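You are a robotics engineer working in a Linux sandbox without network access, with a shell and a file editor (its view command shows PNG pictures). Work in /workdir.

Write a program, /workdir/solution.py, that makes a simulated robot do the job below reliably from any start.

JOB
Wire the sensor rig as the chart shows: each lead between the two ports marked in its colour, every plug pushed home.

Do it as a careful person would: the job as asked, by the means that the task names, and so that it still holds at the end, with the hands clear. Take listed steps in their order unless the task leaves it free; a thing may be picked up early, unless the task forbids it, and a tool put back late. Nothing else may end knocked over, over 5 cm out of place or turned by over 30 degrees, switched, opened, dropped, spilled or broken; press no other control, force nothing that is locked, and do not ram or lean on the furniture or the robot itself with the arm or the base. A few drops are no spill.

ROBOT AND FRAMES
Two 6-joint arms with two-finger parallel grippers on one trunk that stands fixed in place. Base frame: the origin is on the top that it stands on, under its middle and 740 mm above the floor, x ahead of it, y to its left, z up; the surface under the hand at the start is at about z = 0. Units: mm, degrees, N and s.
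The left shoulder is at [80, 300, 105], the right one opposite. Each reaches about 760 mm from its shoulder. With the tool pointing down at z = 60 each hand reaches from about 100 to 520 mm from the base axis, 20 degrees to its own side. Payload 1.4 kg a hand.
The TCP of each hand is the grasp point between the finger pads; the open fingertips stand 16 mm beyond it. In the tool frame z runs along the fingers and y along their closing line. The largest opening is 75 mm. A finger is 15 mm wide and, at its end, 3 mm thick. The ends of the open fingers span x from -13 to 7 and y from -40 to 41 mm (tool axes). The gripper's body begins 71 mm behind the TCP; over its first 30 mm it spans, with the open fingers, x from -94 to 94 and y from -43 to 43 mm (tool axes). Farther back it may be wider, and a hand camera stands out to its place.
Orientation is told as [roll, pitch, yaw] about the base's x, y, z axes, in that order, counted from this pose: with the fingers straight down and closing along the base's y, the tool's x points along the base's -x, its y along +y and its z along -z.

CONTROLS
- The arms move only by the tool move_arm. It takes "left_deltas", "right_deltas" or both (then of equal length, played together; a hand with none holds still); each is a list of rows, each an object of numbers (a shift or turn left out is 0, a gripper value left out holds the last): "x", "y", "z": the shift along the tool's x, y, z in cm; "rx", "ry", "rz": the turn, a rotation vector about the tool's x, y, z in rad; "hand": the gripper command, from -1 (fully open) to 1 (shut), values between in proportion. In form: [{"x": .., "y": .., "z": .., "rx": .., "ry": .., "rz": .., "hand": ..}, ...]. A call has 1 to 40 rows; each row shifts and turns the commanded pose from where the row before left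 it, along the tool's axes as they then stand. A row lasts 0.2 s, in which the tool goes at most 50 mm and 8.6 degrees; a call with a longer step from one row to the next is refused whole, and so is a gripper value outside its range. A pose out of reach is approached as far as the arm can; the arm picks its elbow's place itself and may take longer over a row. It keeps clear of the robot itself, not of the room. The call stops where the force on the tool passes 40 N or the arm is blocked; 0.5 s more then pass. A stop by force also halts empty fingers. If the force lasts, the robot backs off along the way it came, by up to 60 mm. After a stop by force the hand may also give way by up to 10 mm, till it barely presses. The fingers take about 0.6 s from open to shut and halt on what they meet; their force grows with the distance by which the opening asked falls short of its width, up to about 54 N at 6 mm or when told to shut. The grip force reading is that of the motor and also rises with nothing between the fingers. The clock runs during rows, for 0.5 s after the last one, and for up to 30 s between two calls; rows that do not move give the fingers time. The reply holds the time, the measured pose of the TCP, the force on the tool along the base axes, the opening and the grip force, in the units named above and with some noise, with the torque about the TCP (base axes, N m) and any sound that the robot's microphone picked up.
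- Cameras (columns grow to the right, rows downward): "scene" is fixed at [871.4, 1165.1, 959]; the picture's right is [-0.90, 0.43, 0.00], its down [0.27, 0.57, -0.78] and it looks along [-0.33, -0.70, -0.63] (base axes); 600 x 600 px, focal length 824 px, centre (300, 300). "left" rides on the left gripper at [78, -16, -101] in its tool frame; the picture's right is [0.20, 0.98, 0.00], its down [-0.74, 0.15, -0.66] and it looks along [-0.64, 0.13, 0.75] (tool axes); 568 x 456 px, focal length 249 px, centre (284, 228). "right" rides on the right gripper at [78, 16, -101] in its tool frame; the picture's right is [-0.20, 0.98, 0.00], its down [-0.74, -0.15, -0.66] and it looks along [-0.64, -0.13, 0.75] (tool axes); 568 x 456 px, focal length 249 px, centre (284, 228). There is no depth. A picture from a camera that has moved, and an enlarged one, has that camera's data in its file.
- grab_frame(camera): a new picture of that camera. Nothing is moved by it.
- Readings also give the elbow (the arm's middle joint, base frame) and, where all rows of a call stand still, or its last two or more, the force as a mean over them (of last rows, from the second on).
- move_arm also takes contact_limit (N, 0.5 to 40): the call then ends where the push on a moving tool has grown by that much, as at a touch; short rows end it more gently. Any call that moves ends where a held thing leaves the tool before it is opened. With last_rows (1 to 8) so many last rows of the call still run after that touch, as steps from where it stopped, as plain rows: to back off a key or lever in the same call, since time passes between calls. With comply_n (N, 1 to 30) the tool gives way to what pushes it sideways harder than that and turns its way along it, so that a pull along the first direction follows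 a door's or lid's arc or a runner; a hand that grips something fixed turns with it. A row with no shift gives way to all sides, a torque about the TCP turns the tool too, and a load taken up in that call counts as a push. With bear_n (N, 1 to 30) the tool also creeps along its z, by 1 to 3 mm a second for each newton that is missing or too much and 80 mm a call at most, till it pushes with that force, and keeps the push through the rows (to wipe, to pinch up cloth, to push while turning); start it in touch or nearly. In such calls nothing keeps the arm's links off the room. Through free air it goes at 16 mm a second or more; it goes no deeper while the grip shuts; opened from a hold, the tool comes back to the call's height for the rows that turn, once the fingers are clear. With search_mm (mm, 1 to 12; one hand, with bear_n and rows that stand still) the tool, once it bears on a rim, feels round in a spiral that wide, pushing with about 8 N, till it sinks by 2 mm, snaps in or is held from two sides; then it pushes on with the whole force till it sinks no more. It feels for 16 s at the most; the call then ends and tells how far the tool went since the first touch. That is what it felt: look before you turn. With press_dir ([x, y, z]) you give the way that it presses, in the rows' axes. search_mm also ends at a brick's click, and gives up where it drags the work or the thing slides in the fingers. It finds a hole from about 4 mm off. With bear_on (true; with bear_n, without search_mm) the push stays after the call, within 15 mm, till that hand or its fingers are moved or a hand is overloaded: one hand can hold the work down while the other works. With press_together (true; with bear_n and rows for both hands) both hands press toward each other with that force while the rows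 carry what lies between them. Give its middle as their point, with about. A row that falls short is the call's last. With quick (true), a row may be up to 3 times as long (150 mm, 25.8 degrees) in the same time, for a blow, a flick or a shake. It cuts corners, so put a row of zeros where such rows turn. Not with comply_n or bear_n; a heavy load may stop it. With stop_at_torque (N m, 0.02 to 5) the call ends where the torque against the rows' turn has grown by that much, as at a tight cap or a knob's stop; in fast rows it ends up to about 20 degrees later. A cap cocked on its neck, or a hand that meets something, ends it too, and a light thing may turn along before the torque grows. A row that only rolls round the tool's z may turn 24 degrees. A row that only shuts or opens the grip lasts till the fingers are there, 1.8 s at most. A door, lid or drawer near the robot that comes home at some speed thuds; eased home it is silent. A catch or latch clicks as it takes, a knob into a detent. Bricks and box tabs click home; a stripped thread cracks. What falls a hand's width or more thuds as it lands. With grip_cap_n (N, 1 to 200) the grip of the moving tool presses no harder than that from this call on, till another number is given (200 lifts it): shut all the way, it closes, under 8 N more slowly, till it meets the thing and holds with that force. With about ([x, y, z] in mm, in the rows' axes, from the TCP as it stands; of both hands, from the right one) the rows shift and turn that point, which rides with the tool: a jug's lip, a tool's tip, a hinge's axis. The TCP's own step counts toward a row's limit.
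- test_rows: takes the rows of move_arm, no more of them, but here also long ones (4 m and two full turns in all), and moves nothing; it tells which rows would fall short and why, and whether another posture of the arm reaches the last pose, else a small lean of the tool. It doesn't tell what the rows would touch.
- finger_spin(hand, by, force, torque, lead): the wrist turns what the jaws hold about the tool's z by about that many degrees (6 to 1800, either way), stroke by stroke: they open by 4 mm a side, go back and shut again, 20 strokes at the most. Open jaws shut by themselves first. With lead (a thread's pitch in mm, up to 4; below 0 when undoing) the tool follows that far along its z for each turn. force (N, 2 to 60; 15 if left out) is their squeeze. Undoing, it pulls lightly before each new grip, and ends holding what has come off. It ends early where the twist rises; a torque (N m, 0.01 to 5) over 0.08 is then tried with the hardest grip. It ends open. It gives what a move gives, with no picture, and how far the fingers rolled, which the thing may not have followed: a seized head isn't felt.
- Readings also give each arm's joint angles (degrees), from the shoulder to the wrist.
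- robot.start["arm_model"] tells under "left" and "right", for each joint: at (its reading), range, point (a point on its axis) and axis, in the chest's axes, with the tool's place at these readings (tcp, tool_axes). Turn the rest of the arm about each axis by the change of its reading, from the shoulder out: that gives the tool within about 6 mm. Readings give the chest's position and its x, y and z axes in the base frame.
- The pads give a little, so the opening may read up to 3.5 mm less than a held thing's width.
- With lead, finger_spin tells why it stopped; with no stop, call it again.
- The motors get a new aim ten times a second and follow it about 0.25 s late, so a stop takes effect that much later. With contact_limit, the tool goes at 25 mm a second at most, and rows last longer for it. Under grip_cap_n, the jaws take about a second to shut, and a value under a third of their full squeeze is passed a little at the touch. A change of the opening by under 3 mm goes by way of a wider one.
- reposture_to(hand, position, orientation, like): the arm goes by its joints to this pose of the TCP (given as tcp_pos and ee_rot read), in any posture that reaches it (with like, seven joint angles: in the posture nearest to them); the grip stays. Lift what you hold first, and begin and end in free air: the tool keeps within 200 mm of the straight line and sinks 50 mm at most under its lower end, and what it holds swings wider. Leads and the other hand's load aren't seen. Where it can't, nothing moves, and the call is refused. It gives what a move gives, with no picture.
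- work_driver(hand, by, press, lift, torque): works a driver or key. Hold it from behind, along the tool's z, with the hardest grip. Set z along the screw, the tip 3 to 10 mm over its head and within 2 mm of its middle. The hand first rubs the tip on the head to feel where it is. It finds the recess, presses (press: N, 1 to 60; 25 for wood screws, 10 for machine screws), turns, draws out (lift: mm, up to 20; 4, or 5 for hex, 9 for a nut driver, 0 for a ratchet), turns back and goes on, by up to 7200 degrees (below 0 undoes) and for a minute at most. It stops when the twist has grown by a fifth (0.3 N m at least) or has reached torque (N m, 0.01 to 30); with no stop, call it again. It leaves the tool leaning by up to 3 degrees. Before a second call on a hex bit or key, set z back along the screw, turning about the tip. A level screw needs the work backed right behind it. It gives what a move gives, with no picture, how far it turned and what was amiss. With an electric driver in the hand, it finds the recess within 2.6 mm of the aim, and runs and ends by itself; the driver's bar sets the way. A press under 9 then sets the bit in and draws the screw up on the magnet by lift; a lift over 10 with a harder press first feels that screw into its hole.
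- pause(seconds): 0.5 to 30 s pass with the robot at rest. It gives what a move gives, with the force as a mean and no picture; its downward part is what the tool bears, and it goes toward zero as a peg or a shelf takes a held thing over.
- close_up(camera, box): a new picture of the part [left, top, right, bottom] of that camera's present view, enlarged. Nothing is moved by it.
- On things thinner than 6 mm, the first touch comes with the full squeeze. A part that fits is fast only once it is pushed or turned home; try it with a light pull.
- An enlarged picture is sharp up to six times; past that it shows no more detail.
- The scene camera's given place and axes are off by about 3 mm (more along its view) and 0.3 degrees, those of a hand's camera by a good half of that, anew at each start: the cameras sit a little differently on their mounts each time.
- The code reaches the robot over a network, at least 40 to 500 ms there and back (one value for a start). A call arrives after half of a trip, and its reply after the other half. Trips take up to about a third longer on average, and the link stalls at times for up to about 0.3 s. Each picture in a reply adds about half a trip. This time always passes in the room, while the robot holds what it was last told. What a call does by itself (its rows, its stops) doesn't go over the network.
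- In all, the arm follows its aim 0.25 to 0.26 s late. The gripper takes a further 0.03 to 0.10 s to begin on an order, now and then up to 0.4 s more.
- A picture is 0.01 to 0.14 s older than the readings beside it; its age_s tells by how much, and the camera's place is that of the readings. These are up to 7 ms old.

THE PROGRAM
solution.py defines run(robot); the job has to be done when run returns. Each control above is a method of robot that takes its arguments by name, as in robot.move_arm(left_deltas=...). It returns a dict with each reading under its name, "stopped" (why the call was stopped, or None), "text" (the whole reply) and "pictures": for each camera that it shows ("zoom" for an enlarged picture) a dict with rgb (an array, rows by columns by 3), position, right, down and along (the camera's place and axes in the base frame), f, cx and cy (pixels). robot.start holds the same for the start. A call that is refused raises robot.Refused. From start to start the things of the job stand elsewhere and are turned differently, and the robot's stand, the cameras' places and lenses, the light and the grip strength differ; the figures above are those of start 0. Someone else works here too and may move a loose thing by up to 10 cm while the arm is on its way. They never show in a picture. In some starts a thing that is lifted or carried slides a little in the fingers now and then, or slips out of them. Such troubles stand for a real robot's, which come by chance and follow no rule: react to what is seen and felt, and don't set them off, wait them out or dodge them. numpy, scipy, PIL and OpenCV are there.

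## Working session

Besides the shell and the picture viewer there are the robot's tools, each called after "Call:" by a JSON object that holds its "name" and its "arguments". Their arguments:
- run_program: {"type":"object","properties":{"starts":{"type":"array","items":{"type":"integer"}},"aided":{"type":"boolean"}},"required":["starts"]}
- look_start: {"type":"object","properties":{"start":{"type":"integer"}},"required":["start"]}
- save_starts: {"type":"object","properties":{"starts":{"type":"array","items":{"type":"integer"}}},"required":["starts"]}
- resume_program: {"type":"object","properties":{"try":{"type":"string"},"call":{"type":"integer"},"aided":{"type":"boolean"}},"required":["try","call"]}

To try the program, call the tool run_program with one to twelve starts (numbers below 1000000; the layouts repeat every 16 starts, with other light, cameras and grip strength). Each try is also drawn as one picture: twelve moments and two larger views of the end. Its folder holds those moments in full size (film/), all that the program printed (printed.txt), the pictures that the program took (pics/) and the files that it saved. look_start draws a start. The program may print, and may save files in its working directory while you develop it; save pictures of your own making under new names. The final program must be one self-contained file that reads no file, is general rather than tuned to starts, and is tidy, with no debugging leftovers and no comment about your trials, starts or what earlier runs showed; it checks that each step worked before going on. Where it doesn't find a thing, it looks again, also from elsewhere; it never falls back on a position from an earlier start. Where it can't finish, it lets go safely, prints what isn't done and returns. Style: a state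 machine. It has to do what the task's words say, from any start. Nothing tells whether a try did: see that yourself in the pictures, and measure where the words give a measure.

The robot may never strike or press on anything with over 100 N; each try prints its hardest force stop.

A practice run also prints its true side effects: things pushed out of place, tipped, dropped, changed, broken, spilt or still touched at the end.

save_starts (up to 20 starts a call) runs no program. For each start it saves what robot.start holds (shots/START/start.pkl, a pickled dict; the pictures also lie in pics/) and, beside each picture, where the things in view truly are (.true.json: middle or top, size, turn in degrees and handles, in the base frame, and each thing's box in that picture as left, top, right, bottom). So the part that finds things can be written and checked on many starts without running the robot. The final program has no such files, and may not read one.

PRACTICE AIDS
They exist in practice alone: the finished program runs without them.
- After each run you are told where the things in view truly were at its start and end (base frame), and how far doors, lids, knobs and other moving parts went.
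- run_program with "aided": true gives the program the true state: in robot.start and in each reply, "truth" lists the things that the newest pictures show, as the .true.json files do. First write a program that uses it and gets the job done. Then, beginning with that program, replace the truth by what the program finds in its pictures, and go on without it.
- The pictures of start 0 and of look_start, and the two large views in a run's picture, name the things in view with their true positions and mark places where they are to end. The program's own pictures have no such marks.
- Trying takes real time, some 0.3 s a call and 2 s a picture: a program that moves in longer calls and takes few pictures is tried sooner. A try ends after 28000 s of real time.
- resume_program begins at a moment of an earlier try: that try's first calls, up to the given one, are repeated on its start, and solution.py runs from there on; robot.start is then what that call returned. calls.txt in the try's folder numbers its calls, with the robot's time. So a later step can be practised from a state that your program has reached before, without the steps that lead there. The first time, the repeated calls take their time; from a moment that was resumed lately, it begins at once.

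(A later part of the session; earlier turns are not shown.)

```bash
cd /workdir; cat src/4_arm.py
```

```text
# -------------------------------------------------------------------- the arm

class Chain:
    """One arm's kinematics in the base frame, as its motors read it."""

    def __init__(self, model, chest):
        joints = [i for i, (low, high) in enumerate(model["range"]) if high > low]
        self.low, self.high = np.array(model["range"])[joints].T
        self.axes = unit(np.array(model["axis"])[joints])
        self.points = np.array(model["point"])[joints] + chest
        self.home = frame(Rotation.from_matrix(np.array(model["tool_axes"]).T).as_matrix(),
                          np.add(model["tcp"], chest))
        self.start = np.array(model["at"])[joints]
        self.home, self.axes, self.points = self.unfold(-self.start)
        self.wrist = np.array([self.points[5, 0], self.points[0, 1], self.points[5, 2]])

    def unfold(self, q):
        """The tool's pose, and each joint's axis and a point on it."""
        q = np.asarray(q, float)
        T, axes, points = frame(p=np.zeros(q.shape[:-1] + (3,))), [], []
        for i, (axis, point) in enumerate(zip(self.axes, self.points)):
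            axes.append(T[..., :3, :3] @ axis)
            points.append(T[..., :3, :3] @ point + T[..., :3, 3])
            K, angle = np.cross(np.eye(3), axis), np.radians(q[..., i, None, None])
            R = np.eye(3) + np.sin(angle) * K + (1 - np.cos(angle)) * (K @ K)
            T = T @ placed(R, point, point)
        return T @ self.home, np.stack(axes, -2), np.stack(points, -2)

    def forward(self, q):
        return self.unfold(q)[0]

    def inverse(self, T):
        """The left arm's joint angles for the pose; one that is too far gives a straight elbow."""
        moved = T @ invert(self.home)
        wrist = moved[..., :3, :3] @ self.wrist + moved[..., :3, 3] - self.points[0]
        swing = -azimuth(wrist)
        M = euler("Z", swing) @ moved[..., :3, :3]
        pitch = np.arctan2(-M[..., 0, 1], -M[..., 2, 1])
        shoulder, upper, fore, hand = np.diff([*self.points[:4], self.wrist], axis=0) @ [1j, 0, 1]
        span = wrist[..., 2] + 1j * np.hypot(wrist[..., 0], wrist[..., 1]) - shoulder - hand * np.exp(1j * pitch)
        cosine = (abs(span) ** 2 - abs(upper) ** 2 - abs(fore) ** 2) / (2 * abs(upper * fore))
        elbow = np.arccos(np.clip(cosine, -1, 1)) - np.angle(fore / upper)
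        lift = np.angle(span / (upper + fore * np.exp(1j * elbow)))
        rest = [lift, elbow, pitch - lift - elbow, np.arccos(np.clip(M[..., 1, 1], -1, 1)),
                np.arctan2(-M[..., 1, 0], M[..., 1, 2])]
        return wrap(np.stack([swing, *np.degrees(rest)], -1))

    def slack(self, q):
        """How far the joints are from their limits, and the elbow from being straight or folded."""
        elbow = np.minimum(q[..., 2] - STRAIGHT_ELBOW, FOLDED_ELBOW - q[..., 2])
        return np.minimum(np.minimum(q - self.low, self.high - q).min(-1), elbow)

    def within(self, q, margin=0.5):
        return np.clip(q, self.low + margin, self.high - margin)


STRAIGHT_ELBOW, FOLDED_ELBOW = 32.0, 141.0
JOINT_STIFFNESS = np.array([80.0, 80.0, 80.0, 10.0, 10.0, 10.0])
ROW_STEP, ROW_TURN, MAX_ROWS = 45.0, 8.2, 40
FULL_OPENING = 75.0
TOOL_DOWN = np.diag([-1.0, 1.0, -1.0])
LENS = np.array([78.0, -16.0, -101.0])
# How far the calibration may stray: the stand's pose, the joints' zeros, the camera's mount.
CALIBRATION_SPREAD = np.array([30, 30, 8, 1.2, 1.2, 10] + [1.2] * 5 + [2.0] + [1.5] * 3 + [0.25] * 3)


class Blocked(Exception):
    """The arm was stopped, or could not go where it was sent."""


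class Arm:
    """An arm that is moved in the rig's frame, as far as it has been calibrated to it."""

    def __init__(self, robot, side, sounds):
        self.robot, self.side, self.sounds = robot, side, sounds
        self.chain = Chain(robot.start["arm_model"][side], np.array(robot.start["chest position"]))
        self.note(robot.start)
        self.aim, self.goal, self.trim = self.read, self.q, np.zeros(3)
        self.mount = frame((invert(self.read) @ camera_pose(robot.start["pictures"][side]))[:3, :3], LENS)
        self.anchor(np.eye(4))

    # calibration

    def anchor(self, stand):
        """Start a calibration from this guess of the base frame's pose."""
        self.stand, self.errors, self.sightings = stand, np.zeros(len(CALIBRATION_SPREAD)), []

    def base(self, errors=None):
        return nudge((self.errors if errors is None else errors)[:6]) @ self.stand

    def tool(self, q=None, errors=None):
        errors = self.errors if errors is None else errors
        return self.base(errors) @ self.chain.forward((self.q if q is None else q) + errors[6:12])

    def lens(self, errors=None):
        """The hand camera's pose in the tool's frame."""
        return self.mount @ nudge((self.errors if errors is None else errors)[12:])

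    def learn(self, view, pixels):
        """Refit the calibration with ports that the hand camera sees from here."""
        self.sightings += [(self.q, PORTS[port], (pixel - view.centre) / view.focal)
                           for port, pixel in pixels.items()]
        q, ports, bearings = (np.array(column) for column in zip(*self.sightings))

        def misses(errors):
            cameras = self.tool(q, errors) @ self.lens(errors)
            local = np.einsum("nij,ni->nj", cameras[:, :3, :3], ports - cameras[:, :3, 3])
            return np.r_[(local[:, :2] - bearings * local[:, 2:]).ravel(), errors / CALIBRATION_SPREAD]

        self.errors = least_squares(misses, self.errors, loss="soft_l1", f_scale=1.5, ftol=1e-4).x

    def joints(self, T):
        return self.chain.inverse(invert(self.base()) @ T) - self.errors[6:12]

    def foot(self):
        return apply(self.base(), self.chain.points[0]) * [1, 1, 0]

    def wrist_motors(self, T):
        """Where the fourth and the fifth joint's motors are when the tool is at this pose."""
        return apply(self.base(), self.chain.unfold(self.joints(T))[2][..., 3:5, :])

    # motion

    def note(self, reply):
        rpy = reply[self.side + "_ee_rot"]
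        self.read = frame(euler("xyz", *rpy) @ TOOL_DOWN, reply[self.side + "_tcp_pos"])
        self.q = self.chain.inverse(self.read)
        self.opening = reply[self.side + "_opening"]

    def call(self, control, **arguments):
        """Use one of the robot's controls and note its reply."""
        try:
            reply = getattr(self.robot, control)(**arguments)
        except self.robot.Refused as refusal:
            raise Blocked from refusal
        self.note(reply)
        self.sounds.append(str(reply.get("heard", "")))
        blocked = reply["stopped"] or any("out of reach" in key for key in reply)
        if blocked or control == "reposture_to":
            self.aim, self.goal, self.trim = self.read, self.q, np.zeros(3)
        if blocked:
            raise Blocked

    def play(self, rows, **options):
        for first in range(0, len(rows), MAX_ROWS):
            self.call("move_arm", **{self.side + "_deltas": rows[first:first + MAX_ROWS]}, **options)

    def reposture(self, T):
        """Let the robot find its own way to the pose."""
        q = self.chain.within(self.joints(T))
        T = self.chain.forward(q)
        angles = Rotation.from_matrix(T[:3, :3] @ TOOL_DOWN).as_euler("xyz", degrees=True)
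        self.call("reposture_to", hand=self.side, position=T[:3, 3].tolist(), orientation=angles.tolist(),
                  like=np.insert(q, 2, 0.0).tolist())

    def follow(self, path, step=ROW_STEP, rest=0, lean=0.0, opening=None):
        """Go through these joint angles, with the commands beyond them by `lean`."""
        rows, last = [], self.aim
        for pose in shifted(self.chain.forward(self.chain.within(np.array(path) + lean)), self.trim):
            distance, angle = separation(last, pose)
            count = int(max(distance / step, angle / ROW_TURN)) + 1
            for part in between(last, pose, np.arange(1, count + 1) / count):
                change = invert(last) @ part
                values = np.r_[change[:3, 3] / 10, turn_vector(change[:3, :3])]
                rows.append(dict(zip(("x", "y", "z", "rx", "ry", "rz"), values.tolist())))
                last = part
        if opening is not None:
            rows[0]["hand"] = self.hand_value(opening)
        self.aim, self.goal = last, path[-1]
        self.play(rows + [{"x": 0.0}] * rest)

    def leaning(self, q, force, point):
        """What the soft joints' commands must add for a tool's point to press with this force."""
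        T, axes, points = self.chain.unfold(q)
        levers = np.cross(axes, apply(T, point) - points) / 1000
        return np.degrees(levers @ (self.base()[:3, :3].T @ force) / JOINT_STIFFNESS)

    def straight(self, start, T, step=ROW_STEP):
        distance, angle = separation(self.tool(start), T)
        count = int(max(distance / (0.95 * step), angle / (0.95 * ROW_TURN))) + 1
        poses = between(self.tool(start), T, np.arange(1, count + 1) / count)
        return list(self.chain.within(self.joints(poses)))

    def line(self, T, step=ROW_STEP, **options):
        self.follow(self.straight(self.goal, T, step), step, **options)

    def swing(self, start, end, height):
        """A way by the joints that keeps the tool above `height`."""
        fine = self.chain.forward(start + np.linspace(0, 1, 21)[:, None] * (end - start))
        distances, angles = np.array([separation(a, b) for a, b in zip(fine, fine[1:])]).T
        work = np.r_[0, np.cumsum(np.maximum(distances / ROW_STEP, angles / ROW_TURN) + 1e-6)]
        count = int(work[-1] / 0.92) + 1
        shares = np.interp(np.arange(1, count + 1) / count * work[-1], work, np.linspace(0, 1, 21))
        poses = self.tool(start + shares[:, None] * (end - start))
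        floor = min(height, self.tool(start)[2, 3], self.tool(end)[2, 3])
        poses[:, 2, 3] = np.maximum(poses[:, 2, 3], floor)
        return list(self.chain.within(self.joints(poses)))

    def raised(self, T, height, reach=1000.0):
        """Joint angles for the pose lifted to `height`, drawn in to `reach` or as far as the arm needs."""
        inward = (self.foot() - T[:3, 3]) * [1, 1, 0]
        insets = np.arange(0, 200, 10)[:, None] + max(np.linalg.norm(inward) - reach, 0)
        q = self.joints(shifted(T, max(height - T[2, 3], 0) * UP + insets * unit(inward)))
        return self.chain.within(q[np.argmax(q[:, 2] > STRAIGHT_ELBOW + 2)], 2.0)

    def settle(self, tolerance, tries=2):
        """Work off what the soft joints lack of their goal."""
        for _ in range(tries):
            lack = (self.chain.forward(self.goal) - self.read)[:3, 3]
            if np.linalg.norm(lack) < tolerance:
                break
            if np.linalg.norm(lack) < 8.0:
                self.trim = np.clip(self.trim + 0.7 * lack, -6.0, 6.0)
            self.follow([self.goal])

    def seek(self, force, width):
        """Feel round for the hole under the held thing and push it in; True if that came to an end."""
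        try:
            self.play([{"x": 0.0}], bear_n=force, search_mm=width, press_dir=(-self.tool()[2, :3]).tolist())
        except Blocked:
            return True
        return False

    def press(self, growth):
        """Push down until the force has grown by this much; the push ends with the stop."""
        try:
            for limit in (growth, 1.0, 0.5):
                self.play([dict(zip("xyz", (-0.4 * self.tool()[2, :3]).tolist()))] * 12, contact_limit=limit)
        except Blocked:
            return
        self.reposture(self.tool())

    @staticmethod
    def hand_value(opening):
        return float(np.clip(1 - 2 * opening / FULL_OPENING, -1, 1))

    def grip(self, opening, cap=None):
        options = {} if cap is None else {"grip_cap_n": cap}
        self.play([{"hand": self.hand_value(opening)}], **options)


TABLE_STEP = 4.0
TABLE = np.stack(np.meshgrid(np.arange(-460, 461, TABLE_STEP), np.arange(-360, 201, TABLE_STEP), [3.0]), -1)[:, :, 0]


class Eyes:
    """The scene camera and the working hand's camera."""

    def __init__(self, robot, arm):
        self.robot, self.arm = robot, arm
        self.first = {name: robot.start["pictures"][name] for name in ("scene", arm.side)}
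        self.gains = {name: white_balance(picture["rgb"]) for name, picture in self.first.items()}
        self.scene_pose = None
        self.table = np.zeros(TABLE.shape[:2], np.uint8)

    def view_of(self, camera, picture):
        if camera == "scene":
            pose = self.arm.base() @ camera_pose(picture) if self.scene_pose is None else self.scene_pose
        else:
            self.arm.q = self.arm.chain.inverse(camera_pose(picture) @ invert(self.arm.mount))
            pose = self.arm.tool() @ self.arm.lens()
        rgb = cv2.transform(np.asarray(picture["rgb"]), np.diag(self.gains[camera]))
        return View(rgb, pose, picture["f"], (picture["cx"] - 0.5, picture["cy"] - 0.5))

    def field(self, camera):
        """What the camera covers from where it is now, without taking a picture."""
        picture = self.first[camera]
        if camera == "scene":
            return self.view_of(camera, picture)
        return View(picture["rgb"], self.arm.tool() @ self.arm.lens(), picture["f"],
                    (picture["cx"] - 0.5, picture["cy"] - 0.5))

    def noted(self, view):
        """Enter what the view shows in the map of the table."""
        if len(self.arm.sightings) >= 20:
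            labels = view.labels_at(TABLE, TABLE_STEP / 2)
            self.table = np.where(labels > 0, labels, self.table)
        return view

    def free_table(self, points):
        """How far bare table has been seen all round these points."""
        room = cv2.distanceTransform((self.table == BARE).astype(np.uint8), cv2.DIST_L2, 5)
        return TABLE_STEP * at_pixels(room, (points - TABLE[0, 0])[..., :2] / TABLE_STEP)

    def look(self, camera):
        return self.noted(self.view_of(camera, self.robot.grab_frame(camera=camera)["pictures"][camera]))

    def look_at(self, camera, point, radius):
        """An enlarged view of what lies within `radius` of the point."""
        field = self.field(camera)
        share = np.clip(2 * radius * field.scale(point) / field.size.min(), 1 / 6, 1)
        size = np.round(share * field.size)
        corner = np.clip(np.round(field.project(point) - size / 2), 0, field.size - size)
        reply = self.robot.close_up(camera=camera, box=[*corner.tolist(), *(corner + size).tolist()])
        return self.noted(self.view_of(camera, reply["pictures"]["zoom"]))
```

```bash
cd /workdir; cat src/5_plan.py
```

```text
# ------------------------------------------------------------------- planning

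Grasp = namedtuple("Grasp", "pose above opening cost usable")
Stroke = namedtuple("Stroke", "site outside poses tip push held")

CABLE_REACH = 310.0
GRASP_TILT, GRASP_SLIDE = 5.0, -6.0
# A plug's lean from upright while it is turned in a corner: at first, after the push, and at last.
LEANS = np.array([56.0, 43.0, 30.0, 26.0, 22.0, 19.0])
# The share of the tool's own turn that is made by then.
TILT_SHARES = np.array([0.0, 0.0, 0.0, 0.35, 0.7, 1.0])
# Where a turned plug is to cross the pads, and how far before that its body is to end.
GRIP_POINT, GRIP_LEAD = np.array([-1.5, 0.0, 10.0]), 18.0
MOTOR_RADIUS = 58.0
# Side walls of the rig that a plug can be turned against: (x, y, azimuth into the wall).
WALLS = [(-153, -78, 0), (153, -78, 180), (-153, -66, 0), (153, -66, 180),
         (-149, 72, 0), (149, 72, 180), (-108, -33, -90), (0, -33, -90), (108, -33, -90)]


def hand_spheres(opening):
    """The hand, its camera and the wrist as spheres (x, y, z, radius) in the tool's frame."""
    finger = np.array([(-11.5, 14.5, 1.5), (-3, 14.5, 1.5), (5.5, 14.5, 1.5), (4.5, 6, 3), (-5, 6, 3),
                       (-19, 6, 3), (3, -5, 5), (-13, -5, 5), (-31, -4, 4), (1, -20, 8), (-22, -20, 8),
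                       (-50, -19, 6), (-2, -42, 12), (-36, -42, 12), (-69, -36, 8), (-88, -52, 10)])
    spheres = [(x, side * (opening / 2 + r), z, r) for side in (-1, 1) for x, z, r in finger]
    spheres += [(x, y, -78, 22) for x in (-72, -44, -16) for y in (-22, 22)]
    return np.array(spheres + [(*LENS, 21), (40, -10, -112, 10), (-44, 0, -120, 35), (-44, 0, -166, 62)])


class Room:
    """What stands round the arm, and the plans that keep clear of it."""

    def __init__(self, arm):
        self.arm = arm
        self.chart = None
        self.standing = {}

    def columns(self):
        """Round things as (foot, radius, height, lean): the robot's own parts, and plugs in ports."""
        foot, base = self.arm.foot(), self.arm.base()
        post, other_foot = base[:3, 3], apply(base, self.arm.chain.points[0] * [1, -1, 0])
        own = [(foot, 72.0, 120.0, 0.0), (foot, 48.0, 170.0, 0.0), (other_foot, 85.0, 900.0, 0.0),
               (post, 54.0, 75.0, 0.0), (post + 19 * base[:3, 0], 30.0, 900.0, -0.315 * base[:3, 0])]
        return own + [(PORTS[port], PORT_KINDS[port].width / 2, TOP + BODY + SLEEVE + 4, 0.0)
                      for port in self.standing]

    def distance(self, points, blocks=BLOCKS):
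        distances = [points[..., 2]] + [box_distance(points, block) for block in blocks]
        for foot, radius, height, lean in self.columns():
            aside = np.linalg.norm((points - foot - lean * points[..., 2:])[..., :2], axis=-1) - radius
            over = points[..., 2] - height
            distances.append(np.where(over > 0, np.hypot(np.maximum(aside, 0), over), aside))
        if self.chart is None:
            distances.append(190.0 - points[..., 1])
        else:
            sheet = np.array([[*-CHART_HALF, -120], [*CHART_HALF, 4]])
            distances.append(box_distance(apply(invert(self.chart), points), sheet))
        return np.min(distances, 0)

    def clearance(self, T, opening, blocks=BLOCKS):
        """The gap between the hand, at each of these poses, and everything else."""
        spheres = hand_spheres(opening)
        centres = np.einsum("...ij,mj->...mi", T[..., :3, :3], spheres[:, :3]) + T[..., None, :3, 3]
        return np.minimum((self.distance(centres, blocks) - spheres[:, 3]).min(-1),
                          self.distance(self.arm.wrist_motors(T)).min(-1) - MOTOR_RADIUS)

    def slack(self, T):
        return self.arm.chain.slack(self.arm.joints(T))

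    def route(self, T, height):
        """Joint angles up to `height`, across and down to the pose; drawn in where room is short."""
        arm, ways = self.arm, []
        for reach in (1000.0, 420.0, 340.0):
            up, over = arm.raised(arm.tool(arm.goal), height, reach), arm.raised(T, height, reach)
            across = arm.swing(up, over, height)
            ways.append((min(self.clearance(arm.tool(np.array(across)), arm.opening).min(), 12) + reach / 500,
                         arm.straight(arm.goal, arm.tool(up)) + across + arm.straight(over, T)))
        return max(ways, key=lambda way: way[0])[1]

    def inward(self, place):
        return azimuth(self.arm.foot() - place)

    def viewpoint(self, target, distance=230.0, slew=0.0, tilt=None, lowest=125.0):
        """A pose from which the hand camera sees the target, clear of the fingers."""
        slews, tilts, distances = np.array(list(product(
            range(-90, 91, 15), range(-70, 31, 5), range(150, 460, 20))), float).T
        R = tool_axes(self.inward(target) + slews, tilts)
        sight = R @ unit([-0.32, 0.065, 1.0])
        poses = frame(R, target - distances[:, None] * sight - R @ LENS)
        slant = np.degrees(np.arccos(-sight[:, 2])) / 4 if tilt is None else abs(tilts - tilt)
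        costs = slant + abs(distances - distance) / 8 + abs(slews - slew) / 3
        usable = np.nonzero((self.slack(poses) > 3) & (poses[:, 2, 3] > lowest))[0]
        usable = usable[np.argsort(costs[usable])][:400]
        clear = usable[self.clearance(poses[usable], FULL_OPENING) > 15]
        return poses[clear[0]] if len(clear) else None

    def grasp(self, plug, kind, refused=(), beside=np.zeros((0, 3)), like=None):
        """The best way to take a lying plug; it is `usable` if the plug can be turned from it."""
        flips, skews, tilts, rolls, slides = np.array(list(product(
            (0, 180), (0, 12, -12, 24, -24, 36, -36), range(-45, 26, 5),
            (0, 10, -10, 20, -20), (0, -5, 5))), float).T
        axis = plug[:3, 0]
        level = euler("ZY", azimuth(axis), -np.degrees(np.arcsin(axis[2])))
        on_edge = abs(plug[:3, 1] @ level[:, 2]) > 0.85
        width = kind.thickness if on_edge else kind.width
        R = level @ euler("X", rolls) @ tool_axes(flips + skews, tilts)
        poses = placed(R, PINCH, plug[:3, 3] + (GRASP_SLIDE + slides[:, None]) * axis)
        underside = (kind.thickness + kind.width - width) / 2
        depth = (level[:, 2] @ R) @ (FINGERTIP - PINCH).T
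        sink = np.maximum(depth.min(1) + underside + 2.0, -6) * np.cos(np.radians(rolls)) ** 2
        poses = shifted(poses, -sink[:, None] * level[:, 2])
        lift = unit(UP - R[:, :, 1] * R[:, 2:, 1])
        aboves = shifted(poses, 35 * lift)
        usable = (flips == 0) & (tilts >= -5)
        costs = (0.4 * abs(tilts - GRASP_TILT) + 0.9 * abs(skews) + 0.8 * abs(rolls) + 1.5 * abs(slides)
                 + 30 * ~usable + 10 * (flips > 0))
        for pose in refused:
            costs += 40 * (np.sum(R * pose[:3, :3], (1, 2)) > 2.9)
        if like is not None:
            costs += 12 * (np.sum(R * like[:3, :3], (1, 2)) < 2.8)
        reachable = np.nonzero((self.slack(poses) > 2.5) & (self.slack(aboves) > 0))[0]
        best = None
        for chunk in np.array_split(reachable[np.argsort(costs[reachable])], len(reachable) // 200 + 1):
            if not len(chunk) or best is not None and best.cost < costs[chunk[0]]:
                break
            for gap in (8.0, 4.5):
                room = np.min([self.clearance(shifted(poses[chunk], up * lift[chunk]), width + 2 * gap)
                               for up in (8.5, 20, 35)], 0)
                x, y, _ = np.moveaxis((beside - poses[chunk, None, :3, 3]) @ R[chunk], -1, 0)
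                swept = np.sum((abs(x + 3) < 12) & (abs(y) < width / 2 + gap + 3), -1)
                total = (costs[chunk] + 2 * (8 - gap) + 5 * np.maximum(5 - room, 0) + 1000 * (room < 0.5)
                         + np.minimum(1.5 * swept, 60))
                i = chunk[np.argmin(total)]
                if total.min() < (1000 if best is None else best.cost):
                    best = Grasp(poses[i], aboves[i], width + 2 * gap, total.min(), bool(usable[i]))
        return best

    def stroke(self, held, kind, tether, refused):
        """An arc round the held plug's tip, in the corner under a wall, that swings the plug upright."""
        axis, angle, tip = held[:3, 0], plug_angle(held), apply(held, tip_of(kind))
        sites, skews, steeper, last_tilts, run_ups = np.array(list(product(
            range(len(WALLS)), (0, 10, -10, 20, -20), (0, 8, -6), (9, 3, -3, -10), (65, 30)))).T
        xs, ys, intos = np.array(WALLS, float)[sites].T
        tilts = np.clip(LEANS[0] - steeper - angle, -44, np.minimum(last_tilts, -5))
        leans = np.minimum(LEANS[:, None], angle + tilts)
        leans[0] = angle + tilts
        tilts = tilts + TILT_SHARES[:, None] * (last_tilts - tilts)
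        axes = euler("Y", leans - tilts)[..., 2]
        shares = np.linspace(0, 1, len(LEANS))[:, None, None]
        lever = (tip - PINCH) @ axis
        tips = (1 - shares) * (tip - lever * axis + lever * axes) + shares * (GRIP_POINT + (GRIP_LEAD + kind.tip) * axes)
        places = np.stack([xs, ys, np.full_like(xs, PLATE[1, 2])], -1) + (kind.rim[0] / 2 - 1) * (
            np.sin(np.radians(leans))[..., None] * UP - np.cos(np.radians(leans))[..., None] * heading(intos))
        places[0] += 5 * UP - 9 * heading(intos)
        R = tool_axes(intos + skews, tilts)
        poses = frame(R, places - np.einsum("...ij,...j", R, tips))
        outside = shifted(poses[0], run_ups[:, None] * (0.45 * UP - heading(intos + skews)))
        room = np.minimum(self.clearance(np.array([outside, poses[0]]), self.arm.opening).min(0),
                          self.clearance(poses[[2, -1]], self.arm.opening, ()).min(0))
        slack = np.minimum(self.slack(poses).min(0), self.slack(outside))
        costs = (np.linalg.norm(places[0] - self.arm.tool()[:3, 3], axis=-1) / 12 + 0.6 * abs(skews)
                 + 0.8 * abs(steeper) - last_tilts + 3 * np.maximum(7 - room, 0) - run_ups / 4
                 + 6 * np.sum(sites[:, None] == refused, -1) + 30 * (intos == -90) + 6 * (ys > 0)
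                 + 3 * np.maximum(10 - slack, 0) + 1000 * ((room < 0) | (slack < 2)))
        if tether is not None:
            costs += np.maximum(np.linalg.norm(places[0] - tether, axis=-1) - CABLE_REACH + 60, 0)
        i = np.argmin(costs)
        if costs[i] > 900:
            return None
        turned = placed(euler("Y", leans[-1, i] - tilts[-1, i] - angle) @ held[:3, :3], tip_of(kind), tips[-1, i])
        return Stroke(sites[i], outside[i], poses[:, i], tip, heading(intos[i]), turned)

    def seating(self, held, kind, port):
        """The tool's pose that puts the held plug home in the port with the least twist, or None."""
        spins = np.arange(0, 360, 180.0 if kind is USB else 7.5)
        poses = np.array([seated(port, spin) for spin in spins]) @ invert(held)
        room = self.clearance(shifted(poses, 4 * UP), self.arm.opening + 10)
        slack = np.minimum(self.slack(poses), self.slack(shifted(poses, (kind.tip + 15) * UP)))
        twists = wrap(azimuth(poses[:, :3, 0]) - azimuth(self.arm.tool(self.arm.goal)[:3, 0]))
        costs = (abs(twists) / 8 + 2 * np.maximum(10 - room, 0) + np.maximum(10 - slack, 0)
                 + 1000 * ((slack < 1) | (room < -2)))
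        return poses[np.argmin(costs)] if costs.min() < 1000 else None

    def lay_down(self, held, kind, tether, refused, free_table):
        """A pose that lays the held plug on free table, where it can be taken well."""
        here, angle = self.arm.tool() @ held, plug_angle(held)
        level = np.clip(np.sign(angle) * 90 - angle, -45, 25)
        xs, ys, slews, tilts = np.array(list(product(range(-380, 381, 20), range(-260, 121, 20), range(-100, 101, 20),
                                                     np.unique([level, min(level, -5), level / 2]))), float).T
        places = np.stack([xs, ys, np.full_like(xs, kind.thickness / 2 + 3)], -1)
        facings = self.inward(places) + slews
        poses = placed(tool_axes(facings + 180 * (angle < 0), tilts), held[:3, 3], places)
        lowest = poses[:, 2:3, :3] @ np.vstack([FINGERTIP, *(apply(held, part) for part in PARTS[kind])]).T
        poses = shifted(poses, (1 - lowest.min(-1) - poses[:, 2:3, 3]) * UP)
        retakes = [placed(tool_axes(facings + slip, 0.0), PINCH, places) for slip in (-12, 12)]
        ways = places - here[:3, 3]
        costs = (np.linalg.norm(ways, axis=1) / 10 + abs(wrap(facings - azimuth(here[:3, 0]))) / 5
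                 + abs(wrap(facings - azimuth(ways))) / 10 + abs(slews) / 8 + abs(tilts - level) / 2
                 + np.maximum(45 - free_table(places + 8 * heading(facings)), 0))
        for place in refused:
            costs += 30 * (np.linalg.norm(places - place, axis=1) < 50)
        if tether is not None:
            spans = np.linalg.norm(places - tether, axis=1)
            costs += (np.maximum(spans - CABLE_REACH + 20, 0) + np.maximum(260 - spans, 0) / 4
                      + abs(wrap(facings - azimuth(places - tether))) / 3)
        good = (self.slack(poses) > 3) & (self.slack(retakes[0]) > 3) & (self.slack(retakes[1]) > 3)
        good &= (box_distance(places, PLATE) > 40) & (self.distance(places + 60 * UP) > 55)
        for i in np.nonzero(good)[0][np.argsort(costs[good])][:300]:
            if min(self.clearance(shifted(T[i], 12 * UP), 30.0) for T in (poses, *retakes)) > 6:
                return poses[i]
        return None
```

```bash
cd /workdir; cat src/6_job.py
```

```text
# -------------------------------------------------------------------- the job

CARRY_HEIGHT = 190.0
FIRM, LIGHT = 60.0, 1.0
# The torque (N mm) with which the turn of a plug begins.
FIRST_TORQUE = 70.0
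UPRIGHT, STEEPEST = (-10.0, 19.0), 102.0
# The joint angles through which the right arm is put away.
PARKING = [(25, -20, 105, 75, 90, 0), (25, -35, 85, 15, 90, 0), (25, -18, 45, -10, 90, 0)]
# Places to look at, in turn, for a plug that the scene camera doesn't show.
SEARCH_PLACES = np.array([(-260, -90, 0), (-270, 60, 0), (250, -90, 0), (260, 60, 0), (-90, -170, 0),
                          (60, -150, 0), (-70, 20, 0), (80, 20, 0), (-420, -20, 0), (400, 20, 0),
                          (-260, -240, 0)], float)
# Views of the rig for the calibration: (x of the aim, slew, tilt).
CALIBRATION_VIEWS = [(90, -60, -25), (100, -15, 5), (60, 55, -10), (-70, 70, -25), (-110, 20, 0), (-60, -45, -10)]
# For each try at a port, the side from which the tip first sweeps cables away.
SWEEPS = [None, 90, -90, 180, 0]
# How far the readings take a tip that rests on the rig's top to be under it.
PRESSED_IN = 0.8
SEATING_FORCE = 24.0


class Job:
    """The state machine: each state is a method that returns the next state."""

    def __init__(self, robot):
        self.robot, self.sounds = robot, []
        self.arm = Arm(robot, "left", self.sounds)
        self.eyes = Eyes(robot, self.arm)
        self.room = Room(self.arm)
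        self.wiring = {}
        self.colour = self.port = self.plug = self.held = self.hint = self.mouth = None
        self.setbacks, self.refused = {}, {}
        self.blockings = self.misses = self.stalls = 0

    def run(self):
        state = self.prepare
        while state is not None:
            state = self.step(state)

    def step(self, state):
        try:
            return state()
        except Blocked:
            self.blockings += 1
            return self.back_off if self.blockings < 40 else self.give_up

    # helpers

    @property
    def kind(self):
        return PORT_KINDS[self.port]

    @property
    def tether(self):
        """Where the lead's other end is plugged in, if it is."""
        ports = [port for port in self.wiring[self.colour] if port in self.room.standing]
        return PORTS[ports[0]] if ports else None

    def heard(self, sound):
        return any(sound in words for words in self.sounds)

    def open_ports(self):
        return [(colour, port) for colour, ports in self.wiring.items()
                for port in ports if port not in self.room.standing]

    def setback(self, state):
        """Go on with `state`, unless this lead has used up its tries for now."""
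        self.setbacks[self.colour] = self.setbacks.get(self.colour, 0) + 1
        return state if self.setbacks[self.colour] % 12 else self.put_aside

    def go(self, T, height=CARRY_HEIGHT, **options):
        self.arm.trim = np.zeros(3)
        self.arm.follow(self.room.route(T, height), **options)

    def hover(self, grasp):
        near = separation(grasp.above, self.arm.tool())[0] < 90
        self.go(grasp.above, grasp.above[2, 3] + 25 if near else CARRY_HEIGHT, rest=1, opening=grasp.opening)

    def same_side(self, T):
        """Whether the hand can get to this pose without passing over the rig."""
        way = np.linspace(self.arm.tool()[:3, 3], T[:3, 3], 10) * [1, 1, 0]
        return box_distance(way, PLATE).min() > 10

    def visit(self, target, **wishes):
        pose = self.room.viewpoint(np.asarray(target, float), **wishes)
        if pose is not None:
            self.go(pose, CARRY_HEIGHT if self.room.standing else min(150.0, pose[2, 3]), rest=1)
        return pose is not None

    def paint(self, view):
        """Where the lead's paint shows; UNSURE where the chart or the rig could mislead."""
        mask = paint_map(view.rgb, self.colour)
        sheet = corners(np.array([[*-CHART_HALF - 6, 0], [*CHART_HALF + 6, 1]]))
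        others = [apply(self.room.chart, sheet)]
        if self.colour == "red":
            others.append(corners(AMPLIFIER + [[-3], [3]]))
        for port, colour in self.room.standing.items():
            if colour == self.colour:
                others.append(PORTS[port] + corners(np.array([(-11, -11, -2), (11, 11, BODY + SLEEVE)])))
        for points in others:
            mask[hull_mask(view, points) & (mask > 0)] = UNSURE
        return mask

    def holding(self):
        kind = self.kind
        return kind.thickness - 3.5 < self.arm.opening < kind.width + 3.0

    def see_held(self, spread, ahead=0.0):
        """Measure how the plug sits in the hand; returns the view, or None if the plug isn't there."""
        if not self.holding():
            return None
        aim = apply(self.arm.tool() @ self.held, [(self.kind.tip + ahead) / 2 - 8, 0, 0])
        view = self.eyes.look_at(self.arm.side, aim, 30 + (self.kind.tip + ahead) / 2)
        fit = fit_held_plug(view, paint_map(view.rgb, self.colour, 10), self.kind, self.arm.tool(),
                            self.held, np.array(spread))
        if fit.quality < 0.4:
            return None
        self.held = fit.pose
        return view

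    def next_for_held(self):
        """The state that suits the way the plug sits in the hand."""
        angle = plug_angle(self.held)
        if self.upright():
            return self.line_up
        return self.turn if 0 < angle < STEEPEST else self.lay_down

    def upright(self, leeway=0.0):
        """Whether the held plug is near enough to the fingers' direction; a stiff one may be less so."""
        return UPRIGHT[0] - leeway < plug_angle(self.held) < UPRIGHT[1] + leeway + 6 * min(self.stalls, 3)

    # states: getting to know the place

    def prepare(self):
        """Stretch the right arm straight up, out of the way."""
        spare = Arm(self.robot, "right", self.sounds)
        stops = np.vstack([spare.chain.start, PARKING])
        try:
            spare.follow([q for start, end in zip(stops, stops[1:]) for q in np.linspace(start, end, 14)[1:]])
        except Blocked:
            print("The right arm could not be parked.")
        return self.find_rig

    def find_rig(self):
        arm = self.arm
        for (out, tilt), facing in product(((220, -10), (190, -6), (300, -18)), (-35.0, -55.0, -10.0, 25.0)):
            T = frame(tool_axes(facing + 180, tilt), arm.foot() + out * heading(facing) + 180 * UP)
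            up = arm.raised(arm.tool(), 150.0)
            arm.follow([up] + arm.swing(up, arm.joints(T), 150.0), rest=1, opening=FULL_OPENING)
            view = self.eyes.look(arm.side)
            for rig in rig_guesses(view):
                rough = view.moved(invert(rig) @ view.pose)
                pixels = find_ports(rough, 22.0)
                if len(pixels) >= 4:
                    pixels = find_ports(refit_camera(rough, pixels), 6.0)
                if len(pixels) >= 7:
                    arm.anchor(invert(rig))
                    arm.learn(view, pixels)
                    return self.calibrate
        print("Not done: the rig was not found.")
        return None

    def calibrate(self):
        """Look at the ports from several postures, to learn where the hand truly is."""
        for x, slew, tilt in CALIBRATION_VIEWS:
            if self.visit((x, 0, TOP), distance=190, slew=slew, tilt=tilt):
                view = self.eyes.look(self.arm.side)
                pixels = find_ports(view, 16.0)
                if len(pixels) >= 4:
                    pixels = find_ports(refit_camera(view, pixels), 3.0)
                if len(pixels) >= 5:
                    self.arm.learn(view, pixels)
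        if len(self.arm.sightings) < 30:
            print("Not done: the rig's ports were not seen well enough.")
            return None
        return self.study_chart

    def study_chart(self):
        self.visit(SEARCH_PLACES[-1])
        view = self.eyes.look_at("scene", np.zeros(3), 190)
        pixels = find_ports(view, 20.0)
        if len(pixels) >= 5:
            self.eyes.scene_pose = refit_camera(view, pixels, 6.0).pose
        for slew in (None, -30, 0, -60, 30, -15):
            middle = (chart_pose(CHART_GUESS) if self.room.chart is None else self.room.chart)[:3, 3]
            if slew is None or self.visit(middle, distance=380, slew=slew, tilt=-65):
                view = self.eyes.look_at("scene" if slew is None else self.arm.side, middle, 330)
                sheet = find_chart(view)
                if sheet is not None:
                    self.room.chart, self.wiring = sheet, read_chart(view, sheet) or {}
                if self.wiring:
                    return self.choose
        print("Not done: the chart could not be read.")
        return None

    # states: one plug

    def choose(self):
        """Take up the next open port: a lead's second end first, then lead by lead."""
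        todo = [(colour, port) for colour, port in self.open_ports() if self.setbacks.get(colour, 0) < 36]
        if not todo:
            return self.finish
        self.colour, self.port = min(todo, key=lambda entry: (
            self.setbacks.get(entry[0], 0) // 12,
            not any(port in self.room.standing for port in self.wiring[entry[0]]),
            ORDER.index(entry[0])))
        self.refused = {"grasp": [], "wall": [], "place": []}
        return self.search

    def loose_plugs(self, camera, view):
        """Each loose plug of the lead's colour that the view shows, measured in an enlarged view."""
        spots = thick_spots(view, self.paint(view), self.kind)
        spots = [spot for spot in spots if box_distance(spot, PLATE) < 380 and spot[1] < 330]
        if self.hint is not None:
            spots.sort(key=lambda spot: np.linalg.norm(spot - self.hint) > 60)
        for spot in spots[:4]:
            close = self.eyes.look_at(camera, spot, 50)
            fit = fit_loose_plug(close, self.paint(close), self.kind, spot)
            if fit.quality > 0.5:
                yield fit.pose

    def views_for_search(self):
        hint = self.hint if self.hint is not None else self.tether
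        if self.hint is not None and self.visit(self.hint):
            yield self.arm.side, self.eyes.look(self.arm.side)
        yield "scene", self.eyes.look_at("scene", np.array([0.0, -40.0, 0.0]), 370)
        hint = PORTS[self.wiring[self.colour]].mean(0) if hint is None else hint
        for place in sorted(SEARCH_PLACES, key=lambda place: np.linalg.norm(place - hint)):
            if self.visit(place):
                yield self.arm.side, self.eyes.look(self.arm.side)

    def search(self):
        hinted = self.hint is not None
        for camera, view in self.views_for_search():
            best = None
            for plug in self.loose_plugs(camera, view):
                grasp = self.room.grasp(plug, self.kind, self.refused["grasp"])
                if grasp is None:
                    continue
                # The farther plug goes first: the other one then swings round toward the robot.
                cost = grasp.cost - 1.2 * np.linalg.norm(plug[:3, 3] - self.arm.foot())
                if best is None or cost < best[0]:
                    best = cost, plug
                if self.tether is not None or hinted:
                    break
            if best is not None:
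                self.plug, self.hint = best[1], None
                if self.tether is None:
                    self.port = min(self.wiring[self.colour],
                                    key=lambda port: np.linalg.norm(PORTS[port] - self.plug[:3, 3]))
                return self.pick
        return self.put_aside

    def pick(self):
        arm, kind = self.arm, self.kind
        grasp = self.room.grasp(self.plug, kind, self.refused["grasp"])
        if grasp is None:
            return self.setback(self.search)
        self.hint = self.plug[:3, 3]
        for _ in range(3):
            self.hover(grasp)
            view = self.eyes.look_at(arm.side, self.plug[:3, 3], 52)
            fit = fit_loose_plug(view, self.paint(view), kind, self.plug[:3, 3])
            previous, self.plug = grasp, fit.pose
            grasp = fit.quality > 0.45 and self.room.grasp(self.plug, kind, self.refused["grasp"],
                                                           clutter(view, self.plug, kind), grasp.pose)
            if not grasp:
                return self.setback(self.search)
            distance, angle = separation(previous.pose, grasp.pose)
            if distance < 25 and angle < 25:
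                break
        else:
            self.hover(grasp)
        self.refused["grasp"].append(grasp.pose)
        path = arm.straight(arm.goal, between(grasp.above, grasp.pose, [0.5])[0])
        arm.follow(path + arm.straight(path[-1], grasp.pose, 8.0), rest=1, opening=grasp.opening)
        arm.settle(1.5, 1)
        held = invert(arm.tool()) @ self.plug
        arm.grip(0.0, FIRM)
        if self.holding():
            self.held, self.misses, self.stalls = self.squared(held), 0, 0
            arm.line(grasp.above, 25.0, rest=1)
            if self.holding() and (not 0 < plug_angle(self.held) < STEEPEST or self.see_held((1.5, 1.5, 1.5, 1))):
                self.refused["grasp"].pop()
                self.hint = None
                return self.next_for_held()
            arm.line(shifted(grasp.pose, 5 * UP), 25.0)
        self.held = None
        arm.grip(grasp.opening)
        arm.line(grasp.above)
        return self.setback(self.search)

    def squared(self, held):
        """The plug's pose once the pads have lined it up between them."""
        across = self.kind is USB and self.arm.opening < (USB.width + USB.thickness) / 2 - 1
        return frame(euler("YX", plug_angle(held) - 90, 90 * across), held[:3, 3] * [1, 0, 1])

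    def lay_down(self):
        """Lay the plug where it can be taken with the camera's side toward its tip."""
        arm = self.arm
        pose = self.room.lay_down(self.held, self.kind, self.tether, self.refused["place"], self.eyes.free_table)
        if pose is not None:
            self.hint = (pose @ self.held)[:3, 3]
            self.refused["place"].append(self.hint)
            self.go(shifted(pose, 15 * UP), 90.0 if self.same_side(pose) else CARRY_HEIGHT)
            arm.line(pose, 8.0)
        plug = arm.tool() @ self.held
        self.plug, self.held = frame(euler("Z", azimuth(plug[:3, 0])), plug[:3, 3] * [1, 1, 0] + 6 * UP), None
        arm.grip(self.kind.width + 14)
        arm.line(shifted(arm.tool(arm.goal), 50 * UP))
        return self.setback(self.pick)

    def turn(self):
        """Push the plug's tip against a wall in a light grip, so that it swings toward upright."""
        arm, angle = self.arm, plug_angle(self.held)
        stroke = self.room.stroke(self.held, self.kind, self.tether, self.refused["wall"])
        if stroke is None:
            return self.lay_down
        if separation(stroke.outside, arm.tool())[0] < 60:
            arm.line(stroke.outside)
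        else:
            self.go(stroke.outside, 110.0 if self.same_side(stroke.outside) else CARRY_HEIGHT)
        arm.line(stroke.poses[0], 20.0, rest=1)
        arm.settle(2.5)
        if not self.holding():
            return self.lost
        arm.grip(0.0, LIGHT)
        self.push_over(stroke)
        arm.grip(0.0, FIRM)
        self.held = stroke.held
        arm.line(shifted(stroke.poses[-1], 30 * UP - 35 * stroke.push), 15.0, rest=1)
        if self.see_held((12, 3.5, 2.5, 1)) is None:
            return self.lost
        if self.upright() or plug_angle(self.held) < angle - 20:
            return self.next_for_held()
        self.stalls += 1
        self.refused["wall"].append(stroke.site)
        return self.setback(self.next_for_held())

    def push_over(self, stroke):
        """Follow the stroke, and lean on the wall as hard as it takes to keep up with it."""
        arm, path = self.arm, self.arm.joints(stroke.poses)
        lean = arm.leaning(path[1], FIRST_TORQUE / np.linalg.norm(stroke.tip - PINCH) * stroke.push, stroke.tip)
        for pose, q, tries in zip(stroke.poses[1:], path[1:], (2, 2, 1, 1, 3)):
            for _ in range(tries):
                arm.follow([q], 6.0, lean=lean)
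                lean = lean + 0.8 * (q - arm.q)
                if (pose - arm.tool())[:3, 3] @ stroke.push < 3.0:
                    break

    def lost(self):
        """The plug has left the grip, or sits in it so that it can't be made out."""
        if self.arm.opening > 2.0:
            return self.lay_down
        self.hint, self.held = self.arm.tool()[:3, 3] * [1, 1, 0], None
        self.arm.grip(30.0, FIRM)
        return self.setback(self.search)

    def line_up(self):
        """Hold the plug upright over its port, and correct its place by what the hand camera sees."""
        arm, kind, port = self.arm, self.kind, self.port
        home = self.room.seating(self.held, kind, port)
        if home is None or self.misses >= len(SWEEPS) or self.misses and overhang(self.held) < 6:
            return self.setback(self.lay_down)
        hover = shifted(home, (kind.tip + 16) * UP)
        if separation(arm.tool(), hover)[0] < 40 + kind.tip and self.misses:
            arm.line(hover, 20.0, rest=1)
        else:
            self.go(hover, rest=1)
        view = self.see_held((5, 3, 0.8 if self.misses else 1.5, 0.7), 16)
        if view is None:
            return self.lost
        if not self.upright(6.0):
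            return self.setback(self.next_for_held())
        if self.room.seating(self.held, kind, port) is None or overhang(self.held) < 2:
            return self.setback(self.lay_down)
        self.mouth = None
        for place, likeness in port_sightings(view, port, 6.0)[:1]:
            sight, offset = unit(place - view.pose[:3, 3]), place - PORTS[port]
            self.mouth = PORTS[port] + offset - sight * (offset @ sight) if likeness > 0.6 else None
        return self.touch

    def tip(self):
        return apply(self.arm.tool() @ self.held, tip_of(self.kind))

    def touch(self):
        """Dip the tip to the port.  Where it meets the top, that tells how far from the camera it is."""
        arm, tip = self.arm, tip_of(self.kind)
        sight = unit(apply(self.held, tip) - arm.lens()[:3, 3])
        mouth = PORTS[self.port] if self.mouth is None else self.mouth
        axes = self.room.seating(self.held, self.kind, self.port)[:3, :3]

        def dip(*stops):
            path = [arm.goal]
            for stop in stops:
                path += arm.straight(path[-1], placed(axes, apply(self.held, tip), mouth + stop), 8.0)
            arm.follow(path[1:], 8.0)

        if SWEEPS[self.misses] is None:
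            dip(7 * UP)
        else:
            side = heading(azimuth(axes[:, 0]) + SWEEPS[self.misses])
            dip(14 * side + 9 * UP, 14 * side + 2 * UP, -7 * side + 2 * UP, 5 * UP)
        arm.settle(1.0)
        arm.line(shifted(arm.tool(arm.goal), (TOP - 6 - self.tip()[2]) * UP), 5.0, rest=1)
        height = self.tip()[2] - TOP + PRESSED_IN
        if height > -2.5:
            height = min(height, 7.0 if self.mouth is not None else 2.0)
            self.held = shifted(self.held, sight * height / -(axes @ sight)[2])
            if np.linalg.norm((self.tip() - mouth)[:2]) > 1.2:
                dip(2.5 * UP)
                arm.settle(0.8)
        return self.push

    def push(self):
        """Feel the plug into the port and press until it snaps home."""
        arm = self.arm
        self.sounds.clear()
        for _ in range(2):
            if not arm.seek(SEATING_FORCE, 5.0):
                arm.press(12.0 if self.tip()[2] < TOP - 4.5 and not self.heard("snap") else 1.0)
            if self.tip()[2] > TOP - 4.5 or self.heard("snap"):
                break
            arm.press(SEATING_FORCE + 4)
            if self.heard("snap"):
                break
        if self.heard("snap") and not self.heard("pop"):
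            return self.release
        self.misses += 1
        arm.line(shifted(arm.tool(), (self.kind.tip + 10) * UP), 15.0)
        return self.line_up

    def release(self):
        arm = self.arm
        arm.grip(arm.opening + 14)
        arm.line(shifted(arm.tool(arm.goal), 70 * UP), 30.0)
        self.room.standing[self.port] = self.colour
        self.held = self.hint = None
        return self.choose

    def back_off(self):
        """Get clear after a stop, and take the work up again."""
        arm = self.arm
        try:
            ways = shifted(arm.tool(), 40 * UP + np.vstack([np.zeros(3), 30 * heading(np.arange(0, 360, 45))]))
            arm.line(ways[np.argmax(np.minimum(self.room.clearance(ways, arm.opening), 15))], 20.0)
            arm.follow(arm.straight(arm.goal, arm.tool(arm.raised(arm.tool(), 120.0, 400.0))))
        except Blocked:
            arm.reposture(arm.tool(arm.raised(frame(tool_axes(self.room.inward(arm.tool()[:3, 3]), -15.0),
                                                    arm.tool()[:3, 3]), CARRY_HEIGHT, 300.0)))
        if not self.wiring:
            return self.find_rig if not arm.sightings else self.study_chart
        if self.held is None:
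            arm.grip(30.0, FIRM)
            return self.setback(self.search)
        arm.grip(0.0, FIRM)
        return self.lost if self.see_held((20, 10, 6, 1)) is None else self.setback(self.next_for_held())

    def put_aside(self):
        """Leave this lead for now, with the hand empty."""
        self.setbacks[self.colour] = (self.setbacks.get(self.colour, 0) + 11) // 12 * 12 or 12
        if self.held is not None:
            self.lay_down()
        self.hint = None
        return self.choose

    def finish(self):
        self.visit(SEARCH_PLACES[-1])
        return self.report

    def give_up(self):
        try:
            self.arm.grip(FULL_OPENING / 2)
        except Blocked:
            print("The hand could not be opened.")
        return self.report

    def report(self):
        for colour, port in self.open_ports():
            print(f"Not done: the {colour} plug is not home in port {port + 1}.")
        return None


ORDER = ["red", "green", "yellow", "orange", "blue", "purple"]


def run(robot):
    Job(robot).run()
```

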